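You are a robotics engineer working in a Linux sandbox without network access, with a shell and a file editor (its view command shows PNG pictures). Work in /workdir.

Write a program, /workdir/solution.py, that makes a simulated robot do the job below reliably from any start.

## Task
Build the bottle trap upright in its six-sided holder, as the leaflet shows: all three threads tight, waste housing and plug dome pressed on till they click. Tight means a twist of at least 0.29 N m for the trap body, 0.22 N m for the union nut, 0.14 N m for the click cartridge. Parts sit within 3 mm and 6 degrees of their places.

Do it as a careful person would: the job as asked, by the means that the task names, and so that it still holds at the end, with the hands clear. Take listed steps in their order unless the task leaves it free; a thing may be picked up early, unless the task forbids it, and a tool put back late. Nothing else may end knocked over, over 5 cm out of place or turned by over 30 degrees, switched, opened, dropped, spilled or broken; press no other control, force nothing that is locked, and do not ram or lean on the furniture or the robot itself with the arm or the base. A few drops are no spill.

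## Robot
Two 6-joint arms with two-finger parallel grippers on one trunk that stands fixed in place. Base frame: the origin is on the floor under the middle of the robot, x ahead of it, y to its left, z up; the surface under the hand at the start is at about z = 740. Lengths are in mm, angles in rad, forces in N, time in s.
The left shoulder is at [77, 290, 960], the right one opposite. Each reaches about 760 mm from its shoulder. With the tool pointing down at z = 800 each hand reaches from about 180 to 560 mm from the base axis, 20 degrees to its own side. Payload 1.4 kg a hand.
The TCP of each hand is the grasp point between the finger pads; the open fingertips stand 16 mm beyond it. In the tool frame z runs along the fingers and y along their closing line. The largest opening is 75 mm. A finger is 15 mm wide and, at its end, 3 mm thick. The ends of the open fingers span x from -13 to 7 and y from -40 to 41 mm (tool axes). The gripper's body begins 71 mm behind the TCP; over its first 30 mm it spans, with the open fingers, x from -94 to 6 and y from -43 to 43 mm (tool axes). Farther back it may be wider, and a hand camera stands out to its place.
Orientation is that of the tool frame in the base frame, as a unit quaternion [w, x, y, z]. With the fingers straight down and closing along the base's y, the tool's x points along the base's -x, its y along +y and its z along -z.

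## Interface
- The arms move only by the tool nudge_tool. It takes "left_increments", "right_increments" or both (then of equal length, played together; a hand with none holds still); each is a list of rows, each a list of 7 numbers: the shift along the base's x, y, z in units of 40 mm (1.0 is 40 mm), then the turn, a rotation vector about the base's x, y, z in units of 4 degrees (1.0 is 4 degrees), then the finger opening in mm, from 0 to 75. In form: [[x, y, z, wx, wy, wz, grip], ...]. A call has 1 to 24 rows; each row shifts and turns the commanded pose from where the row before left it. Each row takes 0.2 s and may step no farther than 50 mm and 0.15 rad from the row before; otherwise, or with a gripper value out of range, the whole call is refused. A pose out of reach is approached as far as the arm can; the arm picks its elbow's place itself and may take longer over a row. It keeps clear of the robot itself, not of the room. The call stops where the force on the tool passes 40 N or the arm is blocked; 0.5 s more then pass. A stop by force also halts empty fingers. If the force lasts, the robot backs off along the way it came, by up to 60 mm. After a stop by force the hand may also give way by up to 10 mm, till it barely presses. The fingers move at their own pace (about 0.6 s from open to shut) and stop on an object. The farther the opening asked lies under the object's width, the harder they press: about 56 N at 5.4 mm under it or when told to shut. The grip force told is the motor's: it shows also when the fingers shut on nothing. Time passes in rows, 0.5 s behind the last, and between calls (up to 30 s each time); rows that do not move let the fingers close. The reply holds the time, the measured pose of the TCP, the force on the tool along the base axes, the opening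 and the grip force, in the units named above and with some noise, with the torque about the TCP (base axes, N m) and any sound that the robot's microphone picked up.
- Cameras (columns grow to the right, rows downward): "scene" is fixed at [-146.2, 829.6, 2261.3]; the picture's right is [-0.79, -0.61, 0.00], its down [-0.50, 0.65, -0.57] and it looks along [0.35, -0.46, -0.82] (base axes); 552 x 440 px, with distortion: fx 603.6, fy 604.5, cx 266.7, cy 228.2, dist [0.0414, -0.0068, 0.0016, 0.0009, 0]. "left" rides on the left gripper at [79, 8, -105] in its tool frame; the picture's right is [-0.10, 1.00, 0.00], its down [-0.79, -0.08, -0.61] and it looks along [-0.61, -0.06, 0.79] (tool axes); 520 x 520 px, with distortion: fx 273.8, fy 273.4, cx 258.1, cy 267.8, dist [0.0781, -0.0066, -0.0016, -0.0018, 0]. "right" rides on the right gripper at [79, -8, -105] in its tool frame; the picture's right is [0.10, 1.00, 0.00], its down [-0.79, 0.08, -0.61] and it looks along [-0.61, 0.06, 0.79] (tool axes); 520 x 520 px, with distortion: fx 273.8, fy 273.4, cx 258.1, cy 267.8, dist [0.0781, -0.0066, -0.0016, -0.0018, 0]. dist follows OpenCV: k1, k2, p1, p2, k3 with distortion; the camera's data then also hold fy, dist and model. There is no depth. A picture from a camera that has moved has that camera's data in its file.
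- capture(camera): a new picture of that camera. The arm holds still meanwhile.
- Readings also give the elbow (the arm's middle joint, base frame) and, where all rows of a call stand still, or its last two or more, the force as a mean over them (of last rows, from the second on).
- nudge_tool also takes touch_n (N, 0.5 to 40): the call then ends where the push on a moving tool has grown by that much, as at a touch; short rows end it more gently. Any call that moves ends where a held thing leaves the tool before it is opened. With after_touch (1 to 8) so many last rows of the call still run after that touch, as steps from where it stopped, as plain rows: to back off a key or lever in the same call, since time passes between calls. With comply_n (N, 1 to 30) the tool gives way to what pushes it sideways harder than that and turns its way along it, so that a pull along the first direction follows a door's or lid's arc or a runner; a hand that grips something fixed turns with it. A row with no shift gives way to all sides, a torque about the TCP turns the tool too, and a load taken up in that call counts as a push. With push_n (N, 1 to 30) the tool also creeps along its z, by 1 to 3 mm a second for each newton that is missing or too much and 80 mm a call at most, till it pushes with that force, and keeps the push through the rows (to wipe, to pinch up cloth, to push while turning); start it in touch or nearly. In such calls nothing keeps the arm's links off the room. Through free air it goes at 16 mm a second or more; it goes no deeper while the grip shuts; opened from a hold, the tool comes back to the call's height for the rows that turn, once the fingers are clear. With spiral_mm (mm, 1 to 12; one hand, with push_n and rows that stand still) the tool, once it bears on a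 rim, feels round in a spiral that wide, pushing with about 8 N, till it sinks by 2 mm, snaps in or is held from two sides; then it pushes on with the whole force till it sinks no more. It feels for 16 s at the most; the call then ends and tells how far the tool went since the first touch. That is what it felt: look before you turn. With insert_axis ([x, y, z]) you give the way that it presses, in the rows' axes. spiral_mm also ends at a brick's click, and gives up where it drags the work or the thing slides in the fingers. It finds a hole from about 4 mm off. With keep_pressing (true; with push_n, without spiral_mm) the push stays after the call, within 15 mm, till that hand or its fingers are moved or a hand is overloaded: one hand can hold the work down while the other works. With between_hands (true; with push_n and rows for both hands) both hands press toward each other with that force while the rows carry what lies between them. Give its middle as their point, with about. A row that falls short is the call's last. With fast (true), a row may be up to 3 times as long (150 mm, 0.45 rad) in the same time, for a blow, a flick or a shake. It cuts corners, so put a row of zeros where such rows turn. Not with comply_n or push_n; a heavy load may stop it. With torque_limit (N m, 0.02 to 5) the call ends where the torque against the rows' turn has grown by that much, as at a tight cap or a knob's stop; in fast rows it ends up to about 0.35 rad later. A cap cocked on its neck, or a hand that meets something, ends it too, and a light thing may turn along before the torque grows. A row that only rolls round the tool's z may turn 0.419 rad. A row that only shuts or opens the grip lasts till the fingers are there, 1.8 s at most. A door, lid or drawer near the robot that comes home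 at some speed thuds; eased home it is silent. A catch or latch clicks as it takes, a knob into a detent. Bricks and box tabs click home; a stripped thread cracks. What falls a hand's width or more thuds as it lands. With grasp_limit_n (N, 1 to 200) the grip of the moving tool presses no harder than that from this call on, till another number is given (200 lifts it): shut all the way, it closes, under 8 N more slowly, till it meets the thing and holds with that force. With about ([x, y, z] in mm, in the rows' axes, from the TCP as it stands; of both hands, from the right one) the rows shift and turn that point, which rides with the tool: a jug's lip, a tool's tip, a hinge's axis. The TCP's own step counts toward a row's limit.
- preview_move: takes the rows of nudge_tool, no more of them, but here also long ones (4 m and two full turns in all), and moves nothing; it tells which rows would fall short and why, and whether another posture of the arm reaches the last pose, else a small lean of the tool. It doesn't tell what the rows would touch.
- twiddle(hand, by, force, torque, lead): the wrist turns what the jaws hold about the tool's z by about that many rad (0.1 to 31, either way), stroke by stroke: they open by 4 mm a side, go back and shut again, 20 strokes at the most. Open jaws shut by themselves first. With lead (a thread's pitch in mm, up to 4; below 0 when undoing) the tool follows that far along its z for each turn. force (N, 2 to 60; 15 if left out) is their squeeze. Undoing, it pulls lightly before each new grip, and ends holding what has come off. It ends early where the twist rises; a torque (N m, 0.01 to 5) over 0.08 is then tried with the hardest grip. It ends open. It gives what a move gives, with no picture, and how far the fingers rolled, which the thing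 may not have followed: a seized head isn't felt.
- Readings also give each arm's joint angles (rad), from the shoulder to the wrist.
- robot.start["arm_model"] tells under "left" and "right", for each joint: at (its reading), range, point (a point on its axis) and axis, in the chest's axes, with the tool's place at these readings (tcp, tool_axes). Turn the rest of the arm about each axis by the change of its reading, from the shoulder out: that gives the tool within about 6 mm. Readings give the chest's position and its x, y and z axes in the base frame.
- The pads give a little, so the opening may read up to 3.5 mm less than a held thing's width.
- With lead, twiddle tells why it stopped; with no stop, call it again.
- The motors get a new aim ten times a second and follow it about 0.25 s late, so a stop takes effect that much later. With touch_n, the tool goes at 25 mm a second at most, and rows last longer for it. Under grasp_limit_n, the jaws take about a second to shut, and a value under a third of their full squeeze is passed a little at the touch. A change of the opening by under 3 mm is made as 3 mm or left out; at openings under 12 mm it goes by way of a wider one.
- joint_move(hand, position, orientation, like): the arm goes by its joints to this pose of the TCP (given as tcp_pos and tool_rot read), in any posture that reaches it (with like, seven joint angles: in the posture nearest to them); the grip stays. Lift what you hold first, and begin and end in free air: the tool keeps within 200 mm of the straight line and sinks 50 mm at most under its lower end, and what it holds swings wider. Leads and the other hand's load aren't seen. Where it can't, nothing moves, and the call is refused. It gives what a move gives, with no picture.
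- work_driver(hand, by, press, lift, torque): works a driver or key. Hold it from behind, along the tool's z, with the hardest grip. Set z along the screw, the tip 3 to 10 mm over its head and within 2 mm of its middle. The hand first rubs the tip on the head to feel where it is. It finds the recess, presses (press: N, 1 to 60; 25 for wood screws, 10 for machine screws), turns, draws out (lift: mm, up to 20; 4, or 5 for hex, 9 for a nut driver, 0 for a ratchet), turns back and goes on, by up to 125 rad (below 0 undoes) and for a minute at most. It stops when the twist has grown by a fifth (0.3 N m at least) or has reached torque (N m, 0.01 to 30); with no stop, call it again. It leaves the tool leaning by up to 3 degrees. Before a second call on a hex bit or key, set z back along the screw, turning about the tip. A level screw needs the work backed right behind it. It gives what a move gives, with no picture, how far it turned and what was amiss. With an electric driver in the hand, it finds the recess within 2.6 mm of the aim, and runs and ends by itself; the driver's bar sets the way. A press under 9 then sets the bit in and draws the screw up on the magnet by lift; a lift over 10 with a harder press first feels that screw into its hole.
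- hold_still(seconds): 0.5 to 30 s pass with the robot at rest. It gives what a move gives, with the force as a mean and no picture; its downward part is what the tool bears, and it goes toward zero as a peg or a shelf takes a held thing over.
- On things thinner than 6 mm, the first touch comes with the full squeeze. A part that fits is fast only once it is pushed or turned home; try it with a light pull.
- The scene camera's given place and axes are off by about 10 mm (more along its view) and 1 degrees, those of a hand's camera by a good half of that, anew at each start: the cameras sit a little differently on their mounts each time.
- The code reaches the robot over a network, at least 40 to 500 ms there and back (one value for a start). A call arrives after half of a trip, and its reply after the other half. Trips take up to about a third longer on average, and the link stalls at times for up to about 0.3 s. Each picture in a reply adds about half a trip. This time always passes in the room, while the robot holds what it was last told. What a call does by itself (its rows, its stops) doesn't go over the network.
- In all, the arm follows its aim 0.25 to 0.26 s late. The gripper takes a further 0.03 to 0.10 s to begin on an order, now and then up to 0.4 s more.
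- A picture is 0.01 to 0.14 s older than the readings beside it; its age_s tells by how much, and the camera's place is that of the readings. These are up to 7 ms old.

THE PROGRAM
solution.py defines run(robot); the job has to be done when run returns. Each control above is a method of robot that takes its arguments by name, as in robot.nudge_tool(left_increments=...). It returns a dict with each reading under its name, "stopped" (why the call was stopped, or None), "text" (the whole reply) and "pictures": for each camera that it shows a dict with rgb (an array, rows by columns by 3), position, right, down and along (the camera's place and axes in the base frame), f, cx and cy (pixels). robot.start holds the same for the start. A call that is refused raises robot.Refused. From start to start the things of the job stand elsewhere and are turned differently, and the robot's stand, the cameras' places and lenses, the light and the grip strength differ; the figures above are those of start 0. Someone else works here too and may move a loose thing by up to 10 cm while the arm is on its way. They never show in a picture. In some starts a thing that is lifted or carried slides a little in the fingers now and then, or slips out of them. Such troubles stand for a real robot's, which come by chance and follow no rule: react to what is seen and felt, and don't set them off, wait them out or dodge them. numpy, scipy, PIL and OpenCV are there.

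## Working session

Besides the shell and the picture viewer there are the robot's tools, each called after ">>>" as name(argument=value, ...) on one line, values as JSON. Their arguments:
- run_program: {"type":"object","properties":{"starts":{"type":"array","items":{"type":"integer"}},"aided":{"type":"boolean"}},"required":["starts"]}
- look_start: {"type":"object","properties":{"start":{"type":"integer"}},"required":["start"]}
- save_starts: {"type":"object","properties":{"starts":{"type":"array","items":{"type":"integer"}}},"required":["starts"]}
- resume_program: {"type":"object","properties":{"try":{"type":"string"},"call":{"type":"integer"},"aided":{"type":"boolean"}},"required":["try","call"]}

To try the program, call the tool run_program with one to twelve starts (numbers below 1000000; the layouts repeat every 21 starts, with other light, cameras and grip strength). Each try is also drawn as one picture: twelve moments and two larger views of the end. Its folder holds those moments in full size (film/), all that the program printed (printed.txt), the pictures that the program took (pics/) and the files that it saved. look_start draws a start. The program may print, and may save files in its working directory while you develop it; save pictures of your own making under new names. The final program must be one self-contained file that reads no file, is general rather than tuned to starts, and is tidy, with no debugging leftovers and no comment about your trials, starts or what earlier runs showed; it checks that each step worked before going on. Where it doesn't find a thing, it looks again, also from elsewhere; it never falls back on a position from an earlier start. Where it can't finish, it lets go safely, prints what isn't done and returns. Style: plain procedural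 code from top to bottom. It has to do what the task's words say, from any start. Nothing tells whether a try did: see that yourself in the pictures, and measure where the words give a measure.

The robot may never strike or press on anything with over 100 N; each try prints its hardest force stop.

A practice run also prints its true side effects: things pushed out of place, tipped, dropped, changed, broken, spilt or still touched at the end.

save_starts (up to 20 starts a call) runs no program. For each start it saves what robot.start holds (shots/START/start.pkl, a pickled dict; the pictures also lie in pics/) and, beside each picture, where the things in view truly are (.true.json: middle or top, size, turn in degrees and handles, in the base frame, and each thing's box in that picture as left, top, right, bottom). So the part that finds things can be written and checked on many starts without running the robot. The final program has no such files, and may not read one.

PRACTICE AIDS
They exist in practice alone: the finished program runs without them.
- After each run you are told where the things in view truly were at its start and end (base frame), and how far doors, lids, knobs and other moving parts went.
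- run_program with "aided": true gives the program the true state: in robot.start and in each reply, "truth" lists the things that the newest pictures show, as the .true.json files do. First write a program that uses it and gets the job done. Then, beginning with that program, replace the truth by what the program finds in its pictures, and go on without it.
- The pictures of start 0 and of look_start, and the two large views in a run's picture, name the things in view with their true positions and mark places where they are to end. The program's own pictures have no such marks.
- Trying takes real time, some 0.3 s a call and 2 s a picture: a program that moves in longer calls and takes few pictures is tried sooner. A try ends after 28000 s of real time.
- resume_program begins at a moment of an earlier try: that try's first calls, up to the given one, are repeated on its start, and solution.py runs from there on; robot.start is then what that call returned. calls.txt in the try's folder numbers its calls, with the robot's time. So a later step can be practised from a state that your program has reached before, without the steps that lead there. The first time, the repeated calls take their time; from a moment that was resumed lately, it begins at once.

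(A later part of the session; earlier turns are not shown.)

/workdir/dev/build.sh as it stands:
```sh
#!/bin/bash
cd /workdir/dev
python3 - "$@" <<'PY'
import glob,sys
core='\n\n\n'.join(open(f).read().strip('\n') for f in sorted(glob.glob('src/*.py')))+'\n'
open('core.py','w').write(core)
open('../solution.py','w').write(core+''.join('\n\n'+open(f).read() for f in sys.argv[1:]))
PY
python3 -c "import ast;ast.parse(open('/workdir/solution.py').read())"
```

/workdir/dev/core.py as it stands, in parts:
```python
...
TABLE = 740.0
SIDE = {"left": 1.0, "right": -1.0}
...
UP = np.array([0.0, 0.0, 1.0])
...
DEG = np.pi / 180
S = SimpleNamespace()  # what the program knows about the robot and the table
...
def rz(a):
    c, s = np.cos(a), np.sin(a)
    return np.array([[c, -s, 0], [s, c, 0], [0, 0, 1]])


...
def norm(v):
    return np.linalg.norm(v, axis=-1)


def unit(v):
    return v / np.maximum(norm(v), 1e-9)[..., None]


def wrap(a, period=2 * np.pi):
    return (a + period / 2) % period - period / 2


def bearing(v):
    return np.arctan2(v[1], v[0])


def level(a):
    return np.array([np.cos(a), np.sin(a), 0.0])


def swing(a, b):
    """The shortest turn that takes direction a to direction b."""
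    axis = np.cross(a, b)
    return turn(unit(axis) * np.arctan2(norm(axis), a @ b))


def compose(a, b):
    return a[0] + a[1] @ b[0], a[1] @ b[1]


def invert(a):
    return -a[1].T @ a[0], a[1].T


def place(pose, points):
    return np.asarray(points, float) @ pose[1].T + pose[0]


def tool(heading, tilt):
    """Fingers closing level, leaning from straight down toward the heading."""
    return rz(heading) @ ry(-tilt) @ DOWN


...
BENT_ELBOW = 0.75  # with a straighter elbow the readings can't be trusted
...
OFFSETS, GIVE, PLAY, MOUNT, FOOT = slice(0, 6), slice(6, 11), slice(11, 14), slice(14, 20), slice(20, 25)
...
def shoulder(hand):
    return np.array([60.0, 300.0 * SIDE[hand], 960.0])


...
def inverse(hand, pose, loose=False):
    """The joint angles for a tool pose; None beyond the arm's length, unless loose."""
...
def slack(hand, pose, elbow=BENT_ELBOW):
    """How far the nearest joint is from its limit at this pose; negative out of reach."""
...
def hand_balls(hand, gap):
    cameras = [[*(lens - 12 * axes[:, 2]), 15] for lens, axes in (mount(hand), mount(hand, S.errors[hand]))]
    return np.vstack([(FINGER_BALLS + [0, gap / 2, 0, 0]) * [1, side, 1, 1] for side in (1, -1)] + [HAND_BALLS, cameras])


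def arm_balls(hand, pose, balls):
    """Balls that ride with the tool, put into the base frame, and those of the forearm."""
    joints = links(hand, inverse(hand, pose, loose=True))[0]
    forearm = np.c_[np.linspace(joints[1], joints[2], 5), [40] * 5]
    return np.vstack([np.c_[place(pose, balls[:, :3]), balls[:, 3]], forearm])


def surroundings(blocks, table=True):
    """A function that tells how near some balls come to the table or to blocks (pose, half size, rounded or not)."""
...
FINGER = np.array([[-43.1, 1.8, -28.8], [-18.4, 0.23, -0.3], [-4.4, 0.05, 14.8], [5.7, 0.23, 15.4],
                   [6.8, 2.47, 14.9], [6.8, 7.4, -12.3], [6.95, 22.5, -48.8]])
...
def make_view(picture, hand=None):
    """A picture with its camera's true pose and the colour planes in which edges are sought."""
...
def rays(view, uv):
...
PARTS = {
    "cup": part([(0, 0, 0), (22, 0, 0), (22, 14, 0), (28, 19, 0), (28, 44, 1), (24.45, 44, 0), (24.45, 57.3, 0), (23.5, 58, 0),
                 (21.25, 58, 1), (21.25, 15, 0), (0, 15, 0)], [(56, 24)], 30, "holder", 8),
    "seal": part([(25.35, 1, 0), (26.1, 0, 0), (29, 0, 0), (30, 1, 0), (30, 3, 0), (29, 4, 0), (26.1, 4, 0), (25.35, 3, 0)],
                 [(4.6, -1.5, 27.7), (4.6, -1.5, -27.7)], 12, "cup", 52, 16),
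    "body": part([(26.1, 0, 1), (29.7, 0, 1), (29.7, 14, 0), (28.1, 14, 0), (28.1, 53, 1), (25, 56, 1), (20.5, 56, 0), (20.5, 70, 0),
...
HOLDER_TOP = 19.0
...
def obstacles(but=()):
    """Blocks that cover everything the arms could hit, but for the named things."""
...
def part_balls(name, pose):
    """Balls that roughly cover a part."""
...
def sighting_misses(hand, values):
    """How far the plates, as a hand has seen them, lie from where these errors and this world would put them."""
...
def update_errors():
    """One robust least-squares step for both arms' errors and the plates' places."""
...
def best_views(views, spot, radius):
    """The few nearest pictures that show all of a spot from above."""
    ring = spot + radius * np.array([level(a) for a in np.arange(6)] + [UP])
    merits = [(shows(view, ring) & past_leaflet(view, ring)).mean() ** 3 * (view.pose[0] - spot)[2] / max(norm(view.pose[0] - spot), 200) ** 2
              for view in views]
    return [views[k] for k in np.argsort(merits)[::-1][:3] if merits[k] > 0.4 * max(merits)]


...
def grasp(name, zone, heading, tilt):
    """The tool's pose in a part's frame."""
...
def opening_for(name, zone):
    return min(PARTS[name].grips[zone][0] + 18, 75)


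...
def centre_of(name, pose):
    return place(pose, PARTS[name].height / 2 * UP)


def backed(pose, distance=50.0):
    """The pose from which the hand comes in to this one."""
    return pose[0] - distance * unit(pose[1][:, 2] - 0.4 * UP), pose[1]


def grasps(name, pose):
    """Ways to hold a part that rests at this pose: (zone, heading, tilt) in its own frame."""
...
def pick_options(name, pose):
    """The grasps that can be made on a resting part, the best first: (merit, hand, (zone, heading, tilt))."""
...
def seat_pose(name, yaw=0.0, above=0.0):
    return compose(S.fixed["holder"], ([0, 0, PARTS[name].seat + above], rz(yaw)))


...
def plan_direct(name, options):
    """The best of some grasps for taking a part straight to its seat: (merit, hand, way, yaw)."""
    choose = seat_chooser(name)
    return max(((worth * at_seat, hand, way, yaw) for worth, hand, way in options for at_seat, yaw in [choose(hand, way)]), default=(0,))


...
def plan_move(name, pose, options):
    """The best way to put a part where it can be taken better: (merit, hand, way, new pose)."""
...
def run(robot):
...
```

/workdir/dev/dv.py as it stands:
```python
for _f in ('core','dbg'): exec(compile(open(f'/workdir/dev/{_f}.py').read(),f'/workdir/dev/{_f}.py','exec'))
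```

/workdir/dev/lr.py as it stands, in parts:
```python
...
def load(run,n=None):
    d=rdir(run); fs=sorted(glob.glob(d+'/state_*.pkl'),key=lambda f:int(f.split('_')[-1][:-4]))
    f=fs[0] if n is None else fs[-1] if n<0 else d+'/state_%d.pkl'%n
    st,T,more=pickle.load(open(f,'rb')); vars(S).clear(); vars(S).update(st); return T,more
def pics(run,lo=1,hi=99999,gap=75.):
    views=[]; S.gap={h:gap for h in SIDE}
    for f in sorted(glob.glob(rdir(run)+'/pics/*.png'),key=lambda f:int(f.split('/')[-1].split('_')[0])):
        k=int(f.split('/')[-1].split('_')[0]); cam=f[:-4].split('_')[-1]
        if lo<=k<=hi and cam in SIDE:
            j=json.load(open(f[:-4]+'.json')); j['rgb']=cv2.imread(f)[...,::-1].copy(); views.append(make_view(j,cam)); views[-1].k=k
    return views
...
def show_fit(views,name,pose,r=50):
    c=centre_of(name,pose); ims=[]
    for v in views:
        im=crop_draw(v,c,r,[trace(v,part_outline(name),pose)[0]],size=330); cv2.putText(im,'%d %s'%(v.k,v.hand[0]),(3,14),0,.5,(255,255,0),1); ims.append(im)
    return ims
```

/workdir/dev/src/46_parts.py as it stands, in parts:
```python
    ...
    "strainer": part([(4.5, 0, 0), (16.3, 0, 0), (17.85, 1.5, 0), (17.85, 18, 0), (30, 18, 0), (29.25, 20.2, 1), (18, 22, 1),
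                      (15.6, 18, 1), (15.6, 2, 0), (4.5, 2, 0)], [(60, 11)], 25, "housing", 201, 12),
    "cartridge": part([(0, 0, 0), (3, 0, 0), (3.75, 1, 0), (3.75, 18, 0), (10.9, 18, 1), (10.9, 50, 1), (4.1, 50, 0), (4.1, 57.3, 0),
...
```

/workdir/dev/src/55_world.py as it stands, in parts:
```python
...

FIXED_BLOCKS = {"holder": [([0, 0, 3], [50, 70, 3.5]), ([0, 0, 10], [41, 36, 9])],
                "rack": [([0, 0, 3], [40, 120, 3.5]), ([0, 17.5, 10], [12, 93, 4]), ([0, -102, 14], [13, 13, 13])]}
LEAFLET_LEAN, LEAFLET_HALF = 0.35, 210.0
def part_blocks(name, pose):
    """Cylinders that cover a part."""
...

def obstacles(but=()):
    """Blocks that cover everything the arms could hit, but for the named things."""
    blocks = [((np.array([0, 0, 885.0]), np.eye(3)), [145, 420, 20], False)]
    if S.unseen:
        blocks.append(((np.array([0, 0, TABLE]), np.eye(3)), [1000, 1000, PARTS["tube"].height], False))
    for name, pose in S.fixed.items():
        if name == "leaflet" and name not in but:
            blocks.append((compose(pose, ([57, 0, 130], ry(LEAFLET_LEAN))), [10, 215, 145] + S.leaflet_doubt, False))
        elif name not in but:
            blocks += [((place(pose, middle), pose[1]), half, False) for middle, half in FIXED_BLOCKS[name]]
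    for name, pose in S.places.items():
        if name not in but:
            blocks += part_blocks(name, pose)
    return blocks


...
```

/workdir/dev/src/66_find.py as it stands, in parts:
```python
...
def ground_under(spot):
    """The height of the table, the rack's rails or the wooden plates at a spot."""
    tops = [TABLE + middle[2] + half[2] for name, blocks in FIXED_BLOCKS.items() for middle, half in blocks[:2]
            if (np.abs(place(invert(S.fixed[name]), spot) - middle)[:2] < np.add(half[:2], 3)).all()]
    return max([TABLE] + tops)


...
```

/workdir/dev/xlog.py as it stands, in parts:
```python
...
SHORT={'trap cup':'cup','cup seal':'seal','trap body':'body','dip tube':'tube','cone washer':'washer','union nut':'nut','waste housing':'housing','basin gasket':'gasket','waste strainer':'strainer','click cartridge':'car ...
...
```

```bash
cd /workdir/dev; export OMP_NUM_THREADS=1; cat > t9.py <<'E'
exec(open('lr.py').read())
np.set_printoptions(suppress=True,linewidth=200)
for st in (1,4,8,14,15,18):
    T,m=load('044_start%d'%st)
    for hand in SIDE:
        L=[s for s in S.sightings if s.hand==hand]
        prev=None; sg=0
        for s in L:
            if prev is not None and norm(s.q-prev)>1e-6: sg=np.clip((s.q[0]-prev[0])/0.02,-1,1)
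            prev=s.q; s.sg=sg; s.q0=s.q.copy()
    out={h:[] for h in SIDE}
    for p in (-0.15,0,0.1,0.2,0.3):
        for s in S.sightings: s.q=s.q0-np.r_[p*DEG*s.sg,0,0,0,0,0]
        for _ in range(3): update_errors()
        for h in SIDE:
            mm=sighting_misses(h,np.r_[S.errors[h],S.world]).reshape(-1,6)
            out[h].append((25*np.log1p((mm**2).sum(1)/25)).sum())
    print(st,{h:np.round(out[h]) for h in SIDE},[(S.errors[h][PLAY]/DEG).round(2) for h in SIDE])
E
python3 t9.py
```

```text
1 {'left': array([273., 111.,  82., 141., 262.]), 'right': array([164.,  85.,  85., 133., 215.])} [array([ 0.09, -0.14,  0.33]), array([0.05, 0.17, 0.13])]
4 {'left': array([193.,  61.,  46.,  99., 197.]), 'right': array([139.,  73.,  98., 168., 258.])} [array([ 0.08, -0.09,  0.27]), array([0.11, 0.01, 0.12])]
8 {'left': array([253.,  75.,  66., 145., 282.]), 'right': array([118.,  56.,  83., 157., 259.])} [array([ 0.21,  0.19, -0.01]), array([ 0.13, -0.1 ,  0.18])]
14 {'left': array([148.,  61.,  53.,  96., 179.]), 'right': array([115.,  41.,  74., 143., 225.])} [array([0.18, 0.07, 0.14]), array([0.05, 0.13, 0.15])]
15 {'left': array([137.,  70.,  73., 119., 199.]), 'right': array([123.,  81., 121., 195., 291.])} [array([ 0.17,  0.09, -0.08]), array([0.16, 0.33, 0.22])]
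18 {'left': array([200.,  73.,  81., 168., 303.]), 'right': array([147.,  70.,  60.,  99., 172.])} [array([0.09, 0.27, 0.14]), array([0.12, 0.12, 0.25])]
```

```bash
cd /workdir/dev; export OMP_NUM_THREADS=1
cat > t10.py <<'E'
exec(open('lr.py').read())
import sys
np.set_printoptions(suppress=True,linewidth=200)
def setup(i):
    S.fixed,S.places,S.errors=pickle.load(open(f'lay{i}.pkl','rb'))
    S.unseen=False; S.built=[]; S.hold={}; S.leaflet_doubt=np.zeros(3); S.gap={h:75 for h in SIDE}; S.grip=dict(S.gap)
if __name__=='__main__':
  for i in map(int,sys.argv[1:]):
    setup(i); out=[]
    near = surroundings(obstacles(["cartridge", "rack", "leaflet"]), False)
    if near(part_balls("cartridge", S.places["cartridge"])) <= 4:
        o=pick_options('cartridge',S.places['cartridge']); out.append('CLEAR %d %.2f'%(len(o),o[0][0] if o else 0))
        if o: S.places['cartridge']=plan_move('cartridge',S.places['cartridge'],o)[3]
    for name in PARTS:
        txt=''; c=centre_of(name,S.places[name])
        for k in range(3):
            o=pick_options(name,S.places[name]); w=plan_direct(name,o)[0]
            if w>(0.3,0.1,0)[k]: break
            if not o: txt+=' NONE'; break
            p=plan_move(name,S.places[name],o); txt+=' (%.2f|%.2f)mv'%(w,o[0][0])
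            if len(p)<2: txt+='FAIL'; break
            S.places[name]=p[3]
        if txt or w<0.4: out.append('%s[%d,%d r%d]%s %.2f'%(name,c[0],c[1],min(norm((c-shoulder(h))[:2]) for h in SIDE),txt,w))
        S.places[name]=seat_pose(name); S.built.append(name)
    print(i,'; '.join(out),flush=True)
E
./build.sh xlog.py; (python3 t10.py 0 1 2 3 4 5 6 7 8 9 10 > o1.txt &  python3 t10.py 11 12 13 14 15 16 17 18 19 20 > o2.txt; wait); cat o1.txt o2.txt
```

```text
0 cartridge[745,-283 r685] NONE 0.00
1 cartridge[644,-230 r588] NONE 0.00
2 strainer[769,-230 r713] NONE 0.00; cartridge[544,-30 r554] (0.00|0.65)mv 0.46
3 CLEAR 0 0.00; body[689,-155 r645] (0.12|0.21)mv 0.50; housing[710,-21 r707] 0.35; cartridge[499,-278 r440] NONE 0.00
4 cartridge[638,-213 r584] NONE 0.00
5 body[353,-239 r299] 0.36; strainer[607,-340 r548] NONE 0.00
6 body[625,287 r565] (0.00|0.98)mv 0.56; cartridge[551,-180 r505] (0.00|0.80)mv 0.53
7 cartridge[517,-239 r461] (0.00|0.96)mv 0.40
8 
9 CLEAR 42 0.93; body[499,320 r439] (0.00|0.99)mv 0.58
10 body[392,362 r337] (0.00|0.96)mv 0.48; cartridge[671,-302 r611] (0.00|0.63)mv 0.65
11 
12 CLEAR 64 0.99
13 body[607,-4 r622] (0.00|0.59)mv 0.45
14 body[526,273 r467] 0.35
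15 cartridge[583,19 r593] NONE 0.00
16 body[474,-137 r445] (0.00|0.99)mv 0.60; strainer[101,-471 r175] NONE 0.00; cartridge[432,-478 r413] (0.00|0.82)mv 0.62
17 cartridge[572,-222 r518] (0.00|0.93)mv 0.58
18 cartridge[636,-318 r576] NONE 0.00
19 body[426,497 r416] 0.33; cartridge[408,4 r456] (0.00|0.99)mv 0.54
20 body[538,-25 r551] (0.00|0.99)mv 0.57; tube[681,99 r652] (0.00|1.00)mv 1.00; gasket[569,-332 r510] NONE 0.00
```

```bash
cd /workdir/dev; export OMP_NUM_THREADS=1; cat > t11.py <<'E'
exec(open('t10.py').read().split("if __name__")[0])
def diag(i,name,first=False):
    setup(i)
    if not first:
      for n in PARTS:
        if n==name: break
        S.places[n]=seat_pose(n); S.built.append(n)
    pose=S.places[name]; c=centre_of(name,pose)
    print('---',i,name,c.round(),'axis',pose[1][:,2].round(2),'rel',[round(wrap(bearing(pose[1][:,2])-bearing(c-shoulder(h)))/DEG) for h in SIDE],'leaflet',place(invert(S.fixed['leaflet']),c).round(),'rack',place(invert(S.fixed['rack']),c).round(), [(n,round(norm((centre_of(n,p)-c)[:2]))) for n,p in S.places.items() if n!=name and norm((centre_of(n,p)-c)[:2])<130])
    blocks=surroundings(obstacles([name]),False); R=[]
    for hand in SIDE:
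        for way in grasps(name,pose):
            at=compose(pose,grasp(name,*way)); b=hand_balls(hand,opening_for(name,way[0]))
            sl=slack(hand,at,0.45)
            if sl>0:
                own=[arm_balls(hand,p,b) for p in (at,backed(at,20),backed(at))]
                tb=(own[0][:,2]-own[0][:,3]-TABLE).min(); bl=min(blocks(o) for o in own)
                R.append((min(tb,bl,3)+min(slack(hand,backed(at),0.45),0)*20,hand[0],way[0],round(way[1]/DEG),round(way[2]/DEG),'sl %.2f q2 %.2f bk %.2f table %.1f blocks %.1f'%(sl,inverse(hand,at)[2],slack(hand,backed(at),0.45),tb,bl)))
    for r in sorted(R,reverse=True)[:3]: print('  ',*r[1:])
for a in [(0,'cartridge'),(1,'cartridge'),(3,'cartridge',1),(4,'cartridge'),(15,'cartridge'),(18,'cartridge'),(2,'strainer'),(5,'strainer'),(16,'strainer'),(20,'gasket')]: diag(*a)
E
python3 t11.py
```

```text
--- 0 cartridge [ 746. -284.  749.] axis [-0.75 -0.66  0.05] rel [-98, -140] leaflet [  44. -346.    9.] rack [281. -35.   9.] []
   r 0 114 -48 sl 0.28 q2 0.73 bk 0.58 table -7.2 blocks 71.9
   r 0 114 -42 sl 0.46 q2 0.91 bk 0.72 table -7.5 blocks 82.8
   r 1 114 -48 sl 0.14 q2 0.59 bk 0.50 table -7.8 blocks 62.7
--- 1 cartridge [ 644. -231.  747.] axis [ 0.86 -0.5  -0.01] rel [12, -37] leaflet [ -41. -296.    7.] rack [181.  19.   7.] []
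   r 1 -90 120 sl 0.21 q2 0.66 bk 0.35 table -1.3 blocks 53.5
   r 0 -90 120 sl 0.04 q2 0.49 bk 0.23 table -1.3 blocks 56.8
   r 1 -90 126 sl 0.50 q2 0.95 bk 0.61 table -1.6 blocks 37.6
--- 3 cartridge [ 500. -279.  759.] axis [-0.97  0.22 -0.06] rel [-140, 164] leaflet [-169.  -61.   19.] rack [ 86. 207.  19.] [('nut', 124)]
   r 1 78 -96 sl 0.55 q2 1.17 bk 0.41 table 8.4 blocks -1.7
   r 1 78 -102 sl 0.33 q2 0.92 bk 0.16 table 8.4 blocks -1.7
   r 1 78 -90 sl 0.75 q2 1.38 bk 0.62 table 8.0 blocks -2.0
--- 4 cartridge [ 638. -214.  748.] axis [-0.16 -0.99  0.02] rel [-57, -108] leaflet [ -73. -280.    9.] rack [175. -64.   8.] []
   r 0 -78 60 sl 0.39 q2 0.84 bk 0.45 table -1.9 blocks 76.8
   r 0 -78 84 sl 0.34 q2 0.81 bk 0.35 table -1.9 blocks 76.8
   r 0 -78 66 sl 0.41 q2 0.86 bk 0.46 table -1.9 blocks 76.0
--- 15 cartridge [583.  20. 748.] axis [ 0.89  0.46 -0.02] rel [55, -4] leaflet [ -76. -216.    9.] rack [120. 171.   8.] [('seal', 102), ('washer', 102), ('housing', 102), ('cup', 102), ('body', 102), ('gasket', 102), ('strainer', 102), ('nut', 102), ('tube', 102)]
   r 1 -90 126 sl 0.43 q2 0.88 bk 0.62 table -0.3 blocks 0.3
   r 0 -90 126 sl 0.29 q2 0.74 bk 0.52 table -0.5 blocks 7.9
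   r 0 -90 132 sl 0.59 q2 1.04 bk 0.79 table -0.8 blocks 6.0
--- 18 cartridge [ 636. -319.  748.] axis [ 0.77 -0.63  0.02] rel [8, -37] leaflet [ -10. -298.    9.] rack [172.  31.   8.] [('dome', 99)]
   r 1 -90 114 sl 0.12 q2 0.57 bk 0.24 table 0.2 blocks 41.2
   r 0 -90 120 sl 0.35 q2 0.80 bk 0.47 table -0.0 blocks 39.5
   r 1 -90 120 sl 0.45 q2 0.90 bk 0.55 table -0.2 blocks 40.6
--- 2 strainer [ 770. -231.  750.] axis [0.01 0.   1.  ] rel [57, 15] leaflet [ 161. -285.   10.] rack [305. -80.  10.] []
   r 0 15 61 sl 0.27 q2 0.72 bk 0.68 table -16.5 blocks 28.4
   r 0 0 61 sl 0.29 q2 0.74 bk 0.70 table -16.5 blocks 13.6
   r 0 345 61 sl 0.08 q2 0.53 bk 0.56 table -16.6 blocks 6.3
--- 5 strainer [ 607. -341.  750.] axis [0. 0. 1.] rel [65, 20] leaflet [ -88. -105.   10.] rack [142. 210.  10.] [('seal', 96), ('cup', 96), ('housing', 96), ('body', 96), ('washer', 96), ('nut', 96), ('gasket', 96), ('tube', 96)]
   r 0 300 22 sl 0.25 q2 0.70 bk 0.24 table 9.9 blocks 1.1
   r 0 0 22 sl 0.56 q2 1.01 bk 0.62 table 10.1 blocks -4.1
   r 0 315 22 sl 0.41 q2 0.86 bk 0.44 table 9.9 blocks -5.7
--- 16 strainer [ 101. -471.  751.] axis [0. 0. 1.] rel [87, 77] leaflet [-345. -552.   12.] rack [ -60. -211.   11.] []
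   r 0 90 0 sl 0.39 q2 2.66 bk 0.47 table 10.9 blocks 0.6
   r 0 75 0 sl 0.35 q2 2.69 bk 0.43 table 10.9 blocks -6.9
   r 0 210 0 sl 0.40 q2 2.64 bk 0.47 table 10.9 blocks -8.1
--- 20 gasket [ 569. -333.  741.] axis [ 0. -0.  1.] rel [38, -10] leaflet [-81.  -7.   2.] rack [175. 217.   1.] [('seal', 124), ('washer', 124), ('cup', 124), ('housing', 124), ('nut', 124), ('body', 124), ('tube', 124)]
   r 0 75 48 sl 0.47 q2 1.22 bk 0.38 table 0.0 blocks 27.3
   r 0 60 48 sl 0.75 q2 1.56 bk 0.74 table 0.0 blocks 4.2
   r 0 30 48 sl 1.07 q2 1.92 bk 1.04 table 0.0 blocks 6.7
```

```bash
cd /workdir/dev; export OMP_NUM_THREADS=1; cat > t12.py <<'E'
exec(open('t10.py').read().split("if __name__")[0])
for i,name in ((2,'strainer'),(16,'strainer'),(0,'cartridge'),(3,'housing'),(12,'cup'),(3,'cartridge')):
    t=[x for x in json.load(open(glob.glob(f'/workdir/shots/{i}/pics/*scene*.true.json')[0])) if SHORT.get(x.get('name'))==name] if 0 else None
    print(i,name,[l for l in open('truth.txt') if False])
setup(2); name='strainer'
import subprocess
print(subprocess.run("ls /workdir/shots/2/pics; head -c 600 truth.txt",shell=True,capture_output=True,text=True).stdout)
for r in (713,717):
  c=shoulder('right')+r*level(0.098); c[2]=TABLE
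  for tilt in (48,52,54,56,58,60):
    for up,back in ((0,0),(4,5)):
        best=None
        for hd in np.arange(-10,25,3):
            at,R=compose((c,np.eye(3)),grasp(name,0,hd*DEG,tilt*DEG)); at=at+up*UP-back*level(hd*DEG)
            q=inverse('right',(at,R))
            if q is not None and (best is None or q[2]>best[0]):
                b=arm_balls('right',(at,R),hand_balls('right',75)); best=q[2],hd,(b[:,2]-b[:,3]-TABLE).min(),b[(b[:,2]-b[:,3]).argmin(),3]
        print(r,tilt,up,back,np.round(best,2) if best else None)
E
python3 t12.py
```

```text
2 strainer []
16 strainer []
0 cartridge []
3 housing []
12 cup []
3 cartridge []
000_left.json
000_left.png
000_left.true.json
000_right.json
000_right.png
000_right.true.json
000_scene.json
000_scene.png
000_scene.true.json
0
    trap cup [625.0, -140.0, 769.0] [56.0, 56.0, 58.0] -100.0 0 [740.0, 798.0]
    cup seal [465.0, -167.0, 756.0] [60.0, 60.0, 4.0] -90.0 0 [754.0, 758.0]
    dip tube [521.0, 242.0, 790.0] [32.0, 32.0, 100.0] -168.0 0 [740.0, 840.0]
    cone washer [465.0, -246.0, 758.0] [41.0, 41.0, 8.0] -94.0 0 [754.0, 762.0]
    basin gasket [527.0, -456.0, 744.0] [58.0, 58.0, 8.0] 50.0 0 [740.0, 748.0]
    waste strainer [648.0, -352.0, 751.0] [60.0, 60.0, 22.0] -124.0 0 [740.0, 762.0]
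    trap body [323.0, 280.0, 766.0] [77.0, 60.0, 72.0] -175.0 92 [725.0, 806.0]
    union nut [422.0, -81.0, 752.0] [5
713 48 0 0 None
713 48 4 5 None
713 52 0 0 None
713 52 4 5 None
713 54 0 0 None
713 54 4 5 [ 0.5   5.    4.95 15.  ]
713 56 0 0 [ 0.52  5.   -4.13 15.  ]
713 56 4 5 [ 0.64  5.   -0.13 15.  ]
713 58 0 0 [ 0.65  5.   -9.21 15.  ]
713 58 4 5 [ 0.74  5.   -5.21 15.  ]
713 60 0 0 [  0.74   5.   -14.29  15.  ]
713 60 4 5 [  0.81   5.   -10.29  15.  ]
717 48 0 0 None
717 48 4 5 None
717 52 0 0 None
717 52 4 5 None
717 54 0 0 None
717 54 4 5 [ 0.3   5.    4.95 15.  ]
717 56 0 0 [ 0.37  5.   -4.13 15.  ]
717 56 4 5 [ 0.55  5.   -0.13 15.  ]
717 58 0 0 [ 0.56  5.   -9.21 15.  ]
717 58 4 5 [ 0.67  5.   -5.21 15.  ]
717 60 0 0 [  0.67   5.   -14.29  15.  ]
717 60 4 5 [  0.76   5.   -10.29  15.  ]
```

```bash
cd /workdir/dev; awk '/^[0-9]+$/{s=$1} s==16||s==3&&/cartridge/||s==2&&/strainer/{print s": "$0}' truth.txt | cut -c1-110; python3 - <<'E'
import cv2
im=cv2.imread('/workdir/shots/16/pics/000_scene.png'); cv2.imwrite('a.png',cv2.resize(im,None,fx=2,fy=2,interpolation=cv2.INTER_CUBIC))
E
```

```text
3:     click cartridge [501.0, -279.0, 759.0] [22.0, 22.0, 58.0] -12.0 90 [748.0, 770.0]
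16: 16
16:     trap cup [665.0, 25.0, 769.0] [56.0, 56.0, 58.0] -127.0 0 [740.0, 798.0]
16:     cup seal [352.0, -305.0, 756.0] [60.0, 60.0, 4.0] -135.0 0 [754.0, 758.0]
16:     dip tube [467.0, -5.0, 790.0] [32.0, 32.0, 100.0] 70.0 0 [740.0, 840.0]
16:     cone washer [305.0, -353.0, 758.0] [41.0, 41.0, 8.0] -134.0 0 [754.0, 762.0]
16:     basin gasket [531.0, -613.0, 744.0] [58.0, 58.0, 8.0] -116.0 0 [740.0, 748.0]
16:     trap body [475.0, -131.0, 766.0] [77.0, 60.0, 72.0] 95.0 92 [725.0, 806.0]
16:     union nut [650.0, -86.0, 752.0] [52.0, 52.0, 24.0] 148.0 0 [740.0, 764.0]
16:     waste housing [659.0, -201.0, 764.0] [58.0, 58.0, 49.0] -102.0 0 [740.0, 789.0]
16:     click cartridge [434.0, -478.0, 751.0] [22.0, 22.0, 58.0] 21.0 90 [740.0, 762.0]
16:     plug dome [448.0, -371.0, 751.0] [58.0, 58.0, 22.0] 103.0 0 [740.0, 762.0]
```

View /workdir/dev/a.png

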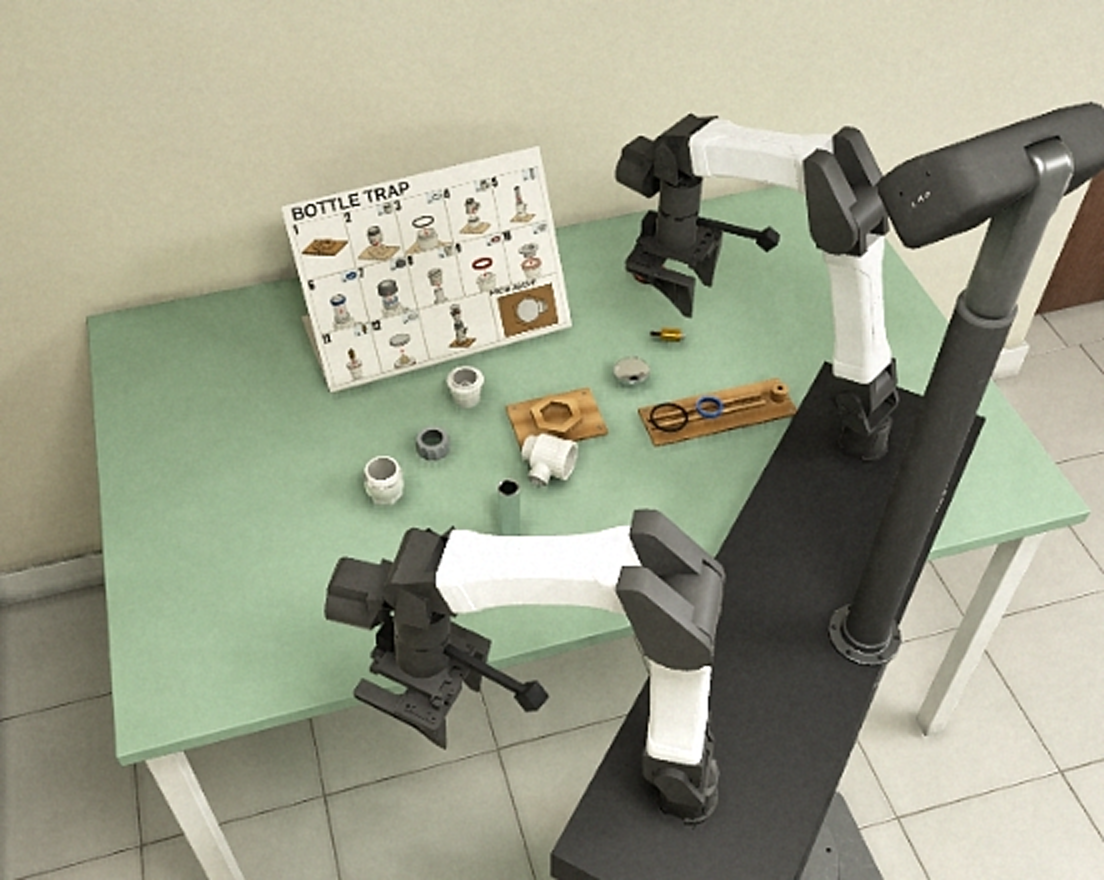

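```bash
cd /workdir/dev; export OMP_NUM_THREADS=1; cat > t12.py <<'E'
exec(open('lr.py').read())
j=json.load(open('/workdir/shots/16/pics/000_scene.json')); j['rgb']=cv2.imread('/workdir/shots/16/pics/000_scene.png')[...,::-1].copy()
v=make_view(j)
for z in (893,905):
  for uv in ((553,860),(830,363),(985,418),(693,808),(865,447)):
    r=rays(v,np.array(uv)/2-0.25); print(z,uv,(v.pose[0]+r*(z-v.pose[0][2])/r[2]).round())
E
python3 t12.py; grep -rh "strainer" ../runs/038_start16/printed.txt | head -3 | cut -c1-200; ls ../runs/038_start16 | head -20; python3 - <<'E'
import pickle
print(pickle.load(open('/workdir/dev/lay16.pkl','rb'))[1]['strainer'][0])
E
grep -l strainer /workdir/shots/{16,37}/pics/*.true.json
```

```text
893 (553, 860) [138. 466. 893.]
893 (830, 363) [ 139. -378.  893.]
893 (985, 418) [ -86. -380.  893.]
893 (693, 808) [ 32. 340. 893.]
893 (865, 447) [  41. -248.  893.]
905 (553, 860) [136. 470. 905.]
905 (830, 363) [ 137. -365.  905.]
905 (985, 418) [ -86. -368.  905.]
905 (693, 808) [ 31. 346. 905.]
905 (865, 447) [  40. -237.  905.]
calls.txt
film
film.png
pics
printed.txt
solution.py
state_90.pkl
[ 101. -471.  740.]
/workdir/shots/37/pics/000_left.true.json
/workdir/shots/37/pics/000_right.true.json
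/workdir/shots/37/pics/000_scene.true.json
```

```bash
cd /workdir/dev; python3 - <<'E'
import pickle
d=pickle.load(open('/workdir/runs/038_start16/state_90.pkl','rb')); print(d[1].get('strainer'))
E
grep -n "471\|496" *.py | head
```

```text
{'name': 'waste strainer', 'centre': [101.0, -471.0, 751.0], 'size': [60.0, 60.0, 22.0], 'yaw': 129.0, 'tilt': 0, 'foot_top_z': [740.0, 762.0]}
core.py:212:    R = turn([-0.4966, -0.5473, 1.6019] if s > 0 else [-0.5334, -0.4838, 1.4153])
```

```bash
cd /workdir/dev; python3 - <<'E'
import re
def sub(f,a,b,n=1):
    s=open('src/'+f).read(); assert s.count(a)>=1,(f,a); open('src/'+f,'w').write(s.replace(a,b) if n==0 else s.replace(a,b,n))
# world
sub('55_world.py','''FIXED_BLOCKS = {"holder": [([0, 0, 3], [50, 70, 3.5]), ([0, 0, 10], [41, 36, 9])],
                "rack": [([0, 0, 3], [40, 120, 3.5]), ([0, 17.5, 10], [12, 93, 4]), ([0, -102, 14], [13, 13, 13])]}''',
'''# Blocks (middle, half size, turn) that make up the holder and the rack.
FIXED_BLOCKS = {"holder": [([0, 0, 3], [50, 70, 3.5], 0)] + [([0, 0, 10], [20.9, 36.1, 9], k * np.pi / 3) for k in range(3)],
                "rack": [([0, 0, 3], [40, 120, 3.5], 0), ([0, 17.5, 10], [12, 93, 4], 0), ([0, -102, 14], [13, 13, 13], 0)]}''')
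sub('55_world.py','''def obstacles(but=()):
    """Blocks that cover everything the arms could hit, but for the named things."""''','''def fixed_blocks(name):
    return [(compose(S.fixed[name], (middle, rz(yaw))), half, False) for middle, half, yaw in FIXED_BLOCKS[name]]


def seat_pose(name, yaw=0.0, above=0.0):
    return compose(S.fixed["holder"], ([0, 0, PARTS[name].seat + above], rz(yaw)))


def parts_before(name):
    return list(PARTS)[:list(PARTS).index(name)]


def obstacles(but=(), turn_of=None):
    """Blocks that cover everything the arms could hit, but for the named things: now, or when a part's turn has come."""''')
sub('55_world.py','''blocks += [((place(pose, middle), pose[1]), half, False) for middle, half in FIXED_BLOCKS[name]]
    for name, pose in S.places.items():
        if name not in but:
            blocks += part_blocks(name, pose)''','''blocks += fixed_blocks(name)
    for name, pose in S.places.items():
        if name not in but:
            due = turn_of and name in parts_before(turn_of) and name not in S.built
            blocks += part_blocks(name, seat_pose(name) if due else pose)''')
sub('66_find.py','''    tops = [TABLE + middle[2] + half[2] for name, blocks in FIXED_BLOCKS.items() for middle, half in blocks[:2]
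            if (np.abs(place(invert(S.fixed[name]), spot) - middle)[:2] < np.add(half[:2], 3)).all()]''',
'''    tops = [pose[0][2] + half[2] for pose, half, _ in fixed_blocks("holder") + fixed_blocks("rack")[:2]
            if (np.abs(place(invert(pose), spot))[:2] < np.add(half[:2], 3)).all()]''')
sub('46_parts.py','[(60, 11)], 25, "housing", 201, 12)','[(60, 11), (5, 20, 26)], 25, "housing", 201, 12)')
E
cat > src/70_grasp.py <<'E'
# ---------------------------------------------------------------- choosing grasps

PAD = np.array([-2.0, 0.0, 8.0])  # the point of the finger pads that is put on a part's axis


def grasp(name, zone, heading, tilt, roll=0.0):
    """The tool's pose in a part's frame. Rolled by a quarter turn, it takes a flange by its faces."""
    R = tool(heading, tilt)
    pad = PAD + [0, 0, 2 * (name == "cartridge")]
    dip = max((R @ (pad - corner))[2] for corner in FINGER[2:5] * [1, 0, 1])
    _, height, aside = PARTS[name].grips[zone]
    point = height * UP - aside * level(heading) if abs(roll) > 1 else (height + dip) * UP + aside * R[:, 1]
    return point - R @ rz(roll) @ pad, R @ rz(roll)


def opening_for(name, zone):
    return min(PARTS[name].grips[zone][0] + 18, 75)


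def by_wall(name):
    return PARTS[name].grips[0][2] != 0


def standing(pose):
    return pose[1][2, 2] > 0.9


def centre_of(name, pose):
    return place(pose, PARTS[name].height / 2 * UP)


def grounded(name, pose):
    """A part's pose, raised if it seems to reach into the table."""
    least = PARTS[name].height / 2 if abs(pose[1][2, 2]) > 0.9 else PARTS[name].lying
    return pose[0] + max(TABLE + least - centre_of(name, pose)[2], 0) * UP, pose[1]


def backed(pose, distance=50.0):
    """The pose from which the hand comes in to this one."""
    return pose[0] - distance * unit(pose[1][:, 2] - 0.4 * UP), pose[1]


def grasps(name, pose):
    """Ways to hold a part that rests at this pose: (zone, heading, tilt, roll) in its own frame."""
    if standing(pose):
        leans = [(zone, tilt, 0) for zone in range(1 + by_wall(name)) for tilt in (-24, -12, 0, 12, 22, 30, 37, 43, 48, 52, 56, 61)]
        leans += [(1, 68, roll) for roll in (-90, 90) if name == "strainer"]
        return [(zone, heading, tilt * DEG, roll * DEG) for heading in np.arange(0, 360, 15) * DEG for zone, tilt, roll in leans]
    below = bearing(-pose[1][2])
    return [(zone, below + slope * DEG + (tilt < 0) * np.pi, tilt * DEG, roll * DEG) for zone in range(1 + (name in ("body", "cartridge")))
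            for slope in (0, -12, 12, -24, 24) for tilt in (*range(42, 143, 6), *range(-138, -37, 6))
            for roll in ((0, -16, 16) if name == "cartridge" else (0,))]


def merit(hand, pose, balls, nearest, least=0.8, elbow=0.6):
    """How comfortably a hand gets to a pose and away again; zero where it can't."""
    ease = min(slack(hand, pose, elbow), 0.4)
    if ease < 0.03 or slack(hand, backed(pose), elbow) < 0.03:
        return 0.0
    room = min(nearest(arm_balls(hand, at, balls)) for at in (pose, backed(pose, 20), backed(pose)))
    return 0.0 if room < least else (ease / 0.4) ** 0.5 * (np.clip(room, 0.1, 4) / 4) ** 0.3 * (1 - 0.8 * abs(pose[1][2, 1]))


def pick_options(name, turn_of=None):
    """The grasps that can be made on a resting part, the best first: (merit, hand, way)."""
    pose, options = grounded(name, S.places[name]), []
    nearest, itself = surroundings(obstacles([name], turn_of)), surroundings(part_blocks(name, (np.zeros(3), np.eye(3))), False)
    for hand in SIDE:
        for zone, (width, _, aside) in enumerate(PARTS[name].grips):
            balls, shut = hand_balls(hand, opening_for(name, zone)), hand_balls(hand, width + 3)
            for way in (way for way in grasps(name, pose) if way[0] == zone):
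                at = compose(pose, grasp(name, *way))
                worth = merit(hand, at, balls, nearest, -0.5)
                if worth and (aside or itself(np.c_[place(grasp(name, *way[:3]), shut[:, :3]), shut[:, 3]]) > 0):
                    straight = 0.7 + 0.3 * np.cos(bearing(at[1][:, 1]) - bearing(at[0] - shoulder(hand)) - np.pi / 2)
                    options.append((worth * straight * (0.5 if way[3] else 1), hand, way))
    return sorted(options, reverse=True)


def rise(name):
    """How far above its seat a part is clear of those before it."""
    return max([HOLDER_TOP] + [PARTS[other].seat + PARTS[other].height for other in parts_before(name)]) - PARTS[name].seat


def seat_chooser(name):
    """A function that tells, for a grasp, how well the part can be brought to its seat and by which turn: (merit, yaw)."""
    nearest, known = surroundings(obstacles([name, "holder"] if name == "cup" else [name], name)), {}

    def best_turn(hand, way):
        zone, heading, tilt, roll = way
        width, _, aside = PARTS[name].grips[zone]
        if zone and not aside or roll or not 0 <= tilt < 92 * DEG:
            return 0.0, 0.0
        hold, balls = grasp(name, *way), hand_balls(hand, width + 10)
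        outward = bearing(S.fixed["holder"][0] - shoulder(hand)) - bearing(S.fixed["holder"][1][:, 0]) - heading
        best = 0.0, 0.0
        for yaw in np.arange(6) * 60 * DEG if name == "cup" else outward + np.array([0, -20, 20, -45, 45, -70, 70]) * DEG:
            worth = merit(hand, compose(seat_pose(name, yaw, PARTS[name].let_go + 3), hold), balls, nearest, elbow=BENT_ELBOW)
            if worth and slack(hand, compose(seat_pose(name, yaw, rise(name) + 25), hold)) > 0.05:
                lean = 1 - 0.5 * abs(tilt - (12 if aside else 30) * DEG)
                best = max(best, (worth * lean * (0.55 + 0.45 * np.cos(yaw - outward)), yaw))
        return best

    def choose(hand, way):
        key = hand, way[0], *way[2:], round(wrap(way[1], 60 * DEG), 2) if name == "cup" else 0
        if key not in known:
            known[key] = way[1], *best_turn(hand, way)
        heading, worth, yaw = known[key]
        return worth, yaw + heading - way[1]
    return choose


def plan_direct(name, options):
    """The best of some grasps for taking a part straight to its seat: (merit, hand, way, yaw)."""
    choose = seat_chooser(name)
    return max(((worth * at_seat, hand, way, yaw) for worth, hand, way in options for at_seat, yaw in [choose(hand, way)]), default=(0,))


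def laid_down(name, pose, spot, yaw):
    """A resting part's pose when it is turned about the upright and put on the bare table at a spot."""
    R = pose[1]
    if standing(pose):
        return np.array([*spot, TABLE]), rz(yaw) @ swing(R[:, 2], UP) @ R
    R = rz(yaw) @ swing(R[:, 2], unit(R[:, 2] * [1, 1, name == "body"])) @ R
    return np.array([*spot, TABLE + PARTS[name].lying]) - PARTS[name].height / 2 * R[:, 2], R


def plan_move(name, options):
    """The best way to put a part where it can be taken better: (merit, hand, way, new pose)."""
    pose, now, then = S.places[name], obstacles([name]), obstacles([name], name)
    near_now, near_then, clear, choose = surroundings(now), surroundings(then), surroundings(now + then, False), seat_chooser(name)
    size = np.hypot(PARTS[name].radius, PARTS[name].height / 2 * (not standing(pose)))
    spots = [(x, y) for x in range(240, 580, 40) for y in range(-480, 481, 40) if clear(np.array([[x, y, TABLE + 15, size]])) > 25]
    flat = laid_down(name, pose, spots[0], 0)
    finals = [(choose(hand, way)[0], hand, way) for hand in SIDE for way in grasps(name, flat)
              if standing(pose) or abs((flat[1] @ grasp(name, *way)[1])[2, 1]) < 0.1]
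    finals = [final for final in finals if final[0] > 0.5 * max(finals)[0]] or options
    random, balls, best = np.random.default_rng(0), {}, (0,)

    def worth_at(staged, option, nearest):
        worth, hand, way = option
        if (hand, way[0]) not in balls:
            balls[hand, way[0]] = hand_balls(hand, opening_for(name, way[0]))
        return worth * merit(hand, compose(staged, grasp(name, *way)), balls[hand, way[0]], nearest, -0.5)

    for _ in range(2500):
        staged = laid_down(name, pose, spots[random.integers(len(spots))], random.uniform(-np.pi, np.pi))
        first = options[int(random.random() ** 2 * len(options))]
        ease = worth_at(staged, first, near_now)
        if ease * (max(finals)[0] + 0.02) > best[0]:
            later = max(worth_at(staged, finals[k], near_then) for k in random.integers(len(finals), size=6))
            roomy = min(clear(np.array([[*centre_of(name, staged), size]])), 70) / 70
            near = np.exp(-((norm((centre_of(name, staged) - shoulder(first[1]))[:2]) - 370) / 200) ** 2)
            best = max(best, (ease * (later + 0.02 * near) * roomy, *first[1:], staged), key=lambda plan: plan[0])
    return best


def in_the_way(name):
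    """Whether a part should be moved before its turn: it has rolled against something, or the trap would bar it."""
    pose = S.places[name]
    if name == "cartridge" and surroundings(obstacles([name, "rack", "leaflet"]), False)(part_balls(name, pose)) < 4:
        return bool(pick_options(name))
    if norm((centre_of(name, pose) - S.fixed["holder"][0])[:2]) > 160:
        return False
    now, then = (max(pick_options(name, turn_of), default=(0,))[0] for turn_of in (None, name))
    return then < 0.4 and now > 1.5 * then
E
cat > t10.py <<'E'
exec(open('lr.py').read())
import sys
np.set_printoptions(suppress=True,linewidth=200)
def setup(i):
    S.fixed,S.places,S.errors=pickle.load(open(f'lay{i}.pkl','rb'))
    S.unseen=False; S.built=[]; S.hold={}; S.leaflet_doubt=np.zeros(3); S.gap={h:75 for h in SIDE}; S.grip=dict(S.gap)
def wtxt(p): return '%s%d/%d/%d'%(p[1][0],p[2][0],round(p[2][2]/DEG),round(p[2][3]/DEG))
if __name__=='__main__':
  for i in map(int,sys.argv[1:]):
    setup(i); out=[]; t0=time.time()
    for name in PARTS:
        for other in list(PARTS)[len(S.built)+1:]:
            if in_the_way(other):
                o=pick_options(other); p=plan_move(other,o); out.append('EARLY(%s) %s %.2f %s'%(name,other,o[0][0],wtxt(p))); S.places[other]=p[3]
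        txt=''; c=centre_of(name,S.places[name])
        for k in range(3):
            o=pick_options(name); d=plan_direct(name,o); w=d[0]
            if w>(0.3,0.1,0)[k]: break
            if not o: txt+=' NONE'; break
            p=plan_move(name,o); txt+=' (%.2f|%.2f)mv'%(w,o[0][0])
            if len(p)<2: txt+='FAIL'; break
            S.places[name]=p[3]; txt+=wtxt(p)
        if txt or w<0.4 or name in('housing','dome') and d[2][2]>44*DEG: out.append('%s[r%d]%s %.2f %s'%(name,min(norm((c-shoulder(h))[:2]) for h in SIDE),txt,w,wtxt(d) if w else ''))
        S.places[name]=seat_pose(name); S.built.append(name)
    print(i,'; '.join(out),'%.0fs'%(time.time()-t0),flush=True)
E
export OMP_NUM_THREADS=1; ./build.sh; (python3 t10.py 0 1 2 3 4 5 6 7 8 9 10 > o1.txt &  python3 t10.py 11 12 13 14 15 16 17 18 19 20 > o2.txt; wait); cat o1.txt o2.txt
```

```text
0 cartridge[r685] NONE 0.00  6s
1 cartridge[r588] (0.00|0.76)mvr1/126/0 0.66 r0/60/0 12s
2 housing[r654] 0.83 l0/48/0; strainer[r713] (0.00|0.06)mvr1/68/90 0.95 l0/30/0; cartridge[r554] (0.00|0.97)mvl0/-54/0 0.44 l0/60/0 17s
3 body[r645] (0.15|0.29)mvr0/84/0 0.52 r0/54/0; housing[r707] 0.57 r0/61/0; cartridge[r440] NONE 0.00  11s
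4 cartridge[r584] (0.22|0.30)mvr0/-42/16 0.48 r0/60/0; dome[r577] 0.81 l0/52/0 14s
5 EARLY(cup) strainer 1.00 r0/37/0; body[r299] 0.33 r0/66/0 10s
6 body[r565] (0.00|0.98)mvl0/-54/0 0.51 l0/48/0; cartridge[r505] (0.18|0.86)mvr1/108/0 0.58 r0/78/0 17s
7 body[r406] 0.36 l0/90/0; cartridge[r461] (0.00|0.96)mvr0/-78/0 0.50 r0/60/0; dome[r545] 0.79 r0/48/0 5s
8 housing[r595] 0.81 l0/52/0 6s
9 EARLY(cup) cartridge 0.93 r0/120/0; body[r439] (0.17|0.99)mvl1/114/0 0.69 l0/48/0; dome[r618] 0.83 l0/48/0 10s
10 body[r337] (0.00|0.96)mvl0/-54/0 0.50 l0/48/0; cartridge[r611] (0.00|0.86)mvr0/-54/0 0.59 l0/60/0 14s
11 dome[r418] 0.71 r0/52/0 9s
12 EARLY(cup) cartridge 0.99 r0/-90/0 14s
13 body[r622] (0.00|0.63)mvr0/-54/0 0.58 l0/78/0 6s
14 body[r467] 0.38 l0/78/0 3s
15 cartridge[r593] (0.00|0.78)mvr0/132/0 0.58 r0/60/0; dome[r314] 0.62 r0/52/0 17s
16 body[r445] (0.00|0.99)mvr1/114/0 0.62 r0/54/0; strainer[r175] (0.00|1.00)mvr0/-24/0 1.00 r0/30/0; cartridge[r413] (0.00|0.91)mvr1/-102/0 0.59 r0/60/0 14s
17 cartridge[r518] (0.00|0.96)mvr1/108/0 0.49 l0/60/0 12s
18 housing[r531] 0.81 l0/52/0; cartridge[r576] (0.00|0.81)mvr0/126/0 0.53 l0/60/0 9s
19 body[r416] 0.33 l0/84/0; cartridge[r456] (0.00|1.00)mvr0/102/0 0.65 r0/60/0; dome[r552] 0.71 r0/52/0 25s
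20 body[r551] (0.00|0.99)mvl1/132/0 0.48 r0/54/0; tube[r652] (0.00|1.00)mvl0/52/0 1.00 r0/30/0 14s
```

```bash
cd /workdir/dev; export OMP_NUM_THREADS=1; sed -i 's/pose=S.places\[name\]; c=centre_of/pose=grounded(name,S.places[name]); c=centre_of/; s/round(way\[2\]\/DEG),/round(way[2]\/DEG),round(way[3]\/DEG),/; s/^for a in .*/for a in [(0,"cartridge"),(3,"cartridge",1)]: diag(*a)/; s/\[:3\]: print/[:6]: print/' t11.py; python3 t11.py; awk '/^[0-9]+$/{s=$1} s==0&&/cartridge/{print s": "$0}' truth.txt; python3 - <<'E'
import cv2,glob,numpy as np
exec(open('lr.py').read())
S.fixed,S.places,S.errors=pickle.load(open('lay3.pkl','rb'))
print(place(invert(S.fixed['holder']),centre_of('cartridge',S.places['cartridge'])),S.fixed['holder'][1].T@S.places['cartridge'][1][:,2])
V=pics('037_start3'); c=centre_of('cartridge',S.places['cartridge'])
V=best_views(V,c,30); ims=show_fit(V,'cartridge',S.places['cartridge'],70); cv2.imwrite('a.png',np.hstack(ims)[...,::-1])
E
```

```text
--- 0 cartridge [ 746. -284.  751.] axis [-0.75 -0.66  0.05] rel [-98, -140] leaflet [  44. -346.   12.] rack [281. -35.  11.] []
   r 0 -78 54 -16 sl 0.02 q2 0.52 bk 0.04 table -0.7 blocks 101.0
   r 0 114 -42 16 sl 0.37 q2 0.82 bk 0.66 table -1.8 blocks 78.9
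   r 0 114 -48 16 sl 0.16 q2 0.61 bk 0.50 table -2.0 blocks 77.7
   r 1 114 -42 16 sl 0.26 q2 0.71 bk 0.59 table -2.4 blocks 79.5
   r 0 -66 66 -16 sl 0.05 q2 0.67 bk 0.05 table -3.5 blocks 61.8
   r 0 -66 60 -16 sl 0.07 q2 0.84 bk 0.08 table -3.9 blocks 77.8
--- 3 cartridge [ 500. -279.  759.] axis [-0.97  0.22 -0.06] rel [-140, 164] leaflet [-169.  -61.   19.] rack [ 86. 207.  19.] [('nut', 124)]
   r 1 78 -102 -16 sl 0.33 q2 0.92 bk 0.16 table 7.8 blocks -0.9
   r 1 66 -102 16 sl 0.38 q2 0.99 bk 0.21 table 5.4 blocks -1.1
   r 1 78 -90 16 sl 0.77 q2 1.40 bk 0.63 table 8.2 blocks -1.5
   r 1 78 -78 16 sl 1.14 q2 1.74 bk 1.02 table 5.9 blocks -1.5
   r 1 78 -84 16 sl 0.96 q2 1.58 bk 0.83 table 7.0 blocks -1.5
   r 0 78 -102 -16 sl 0.39 q2 1.02 bk 0.22 table 7.2 blocks -1.6
0:     click cartridge [747.0, -283.0, 751.0] [22.0, 22.0, 58.0] 42.0 90 [740.0, 762.0]
[ 31.69 -42.92  18.52] [-0.85 -0.53 -0.06]
```

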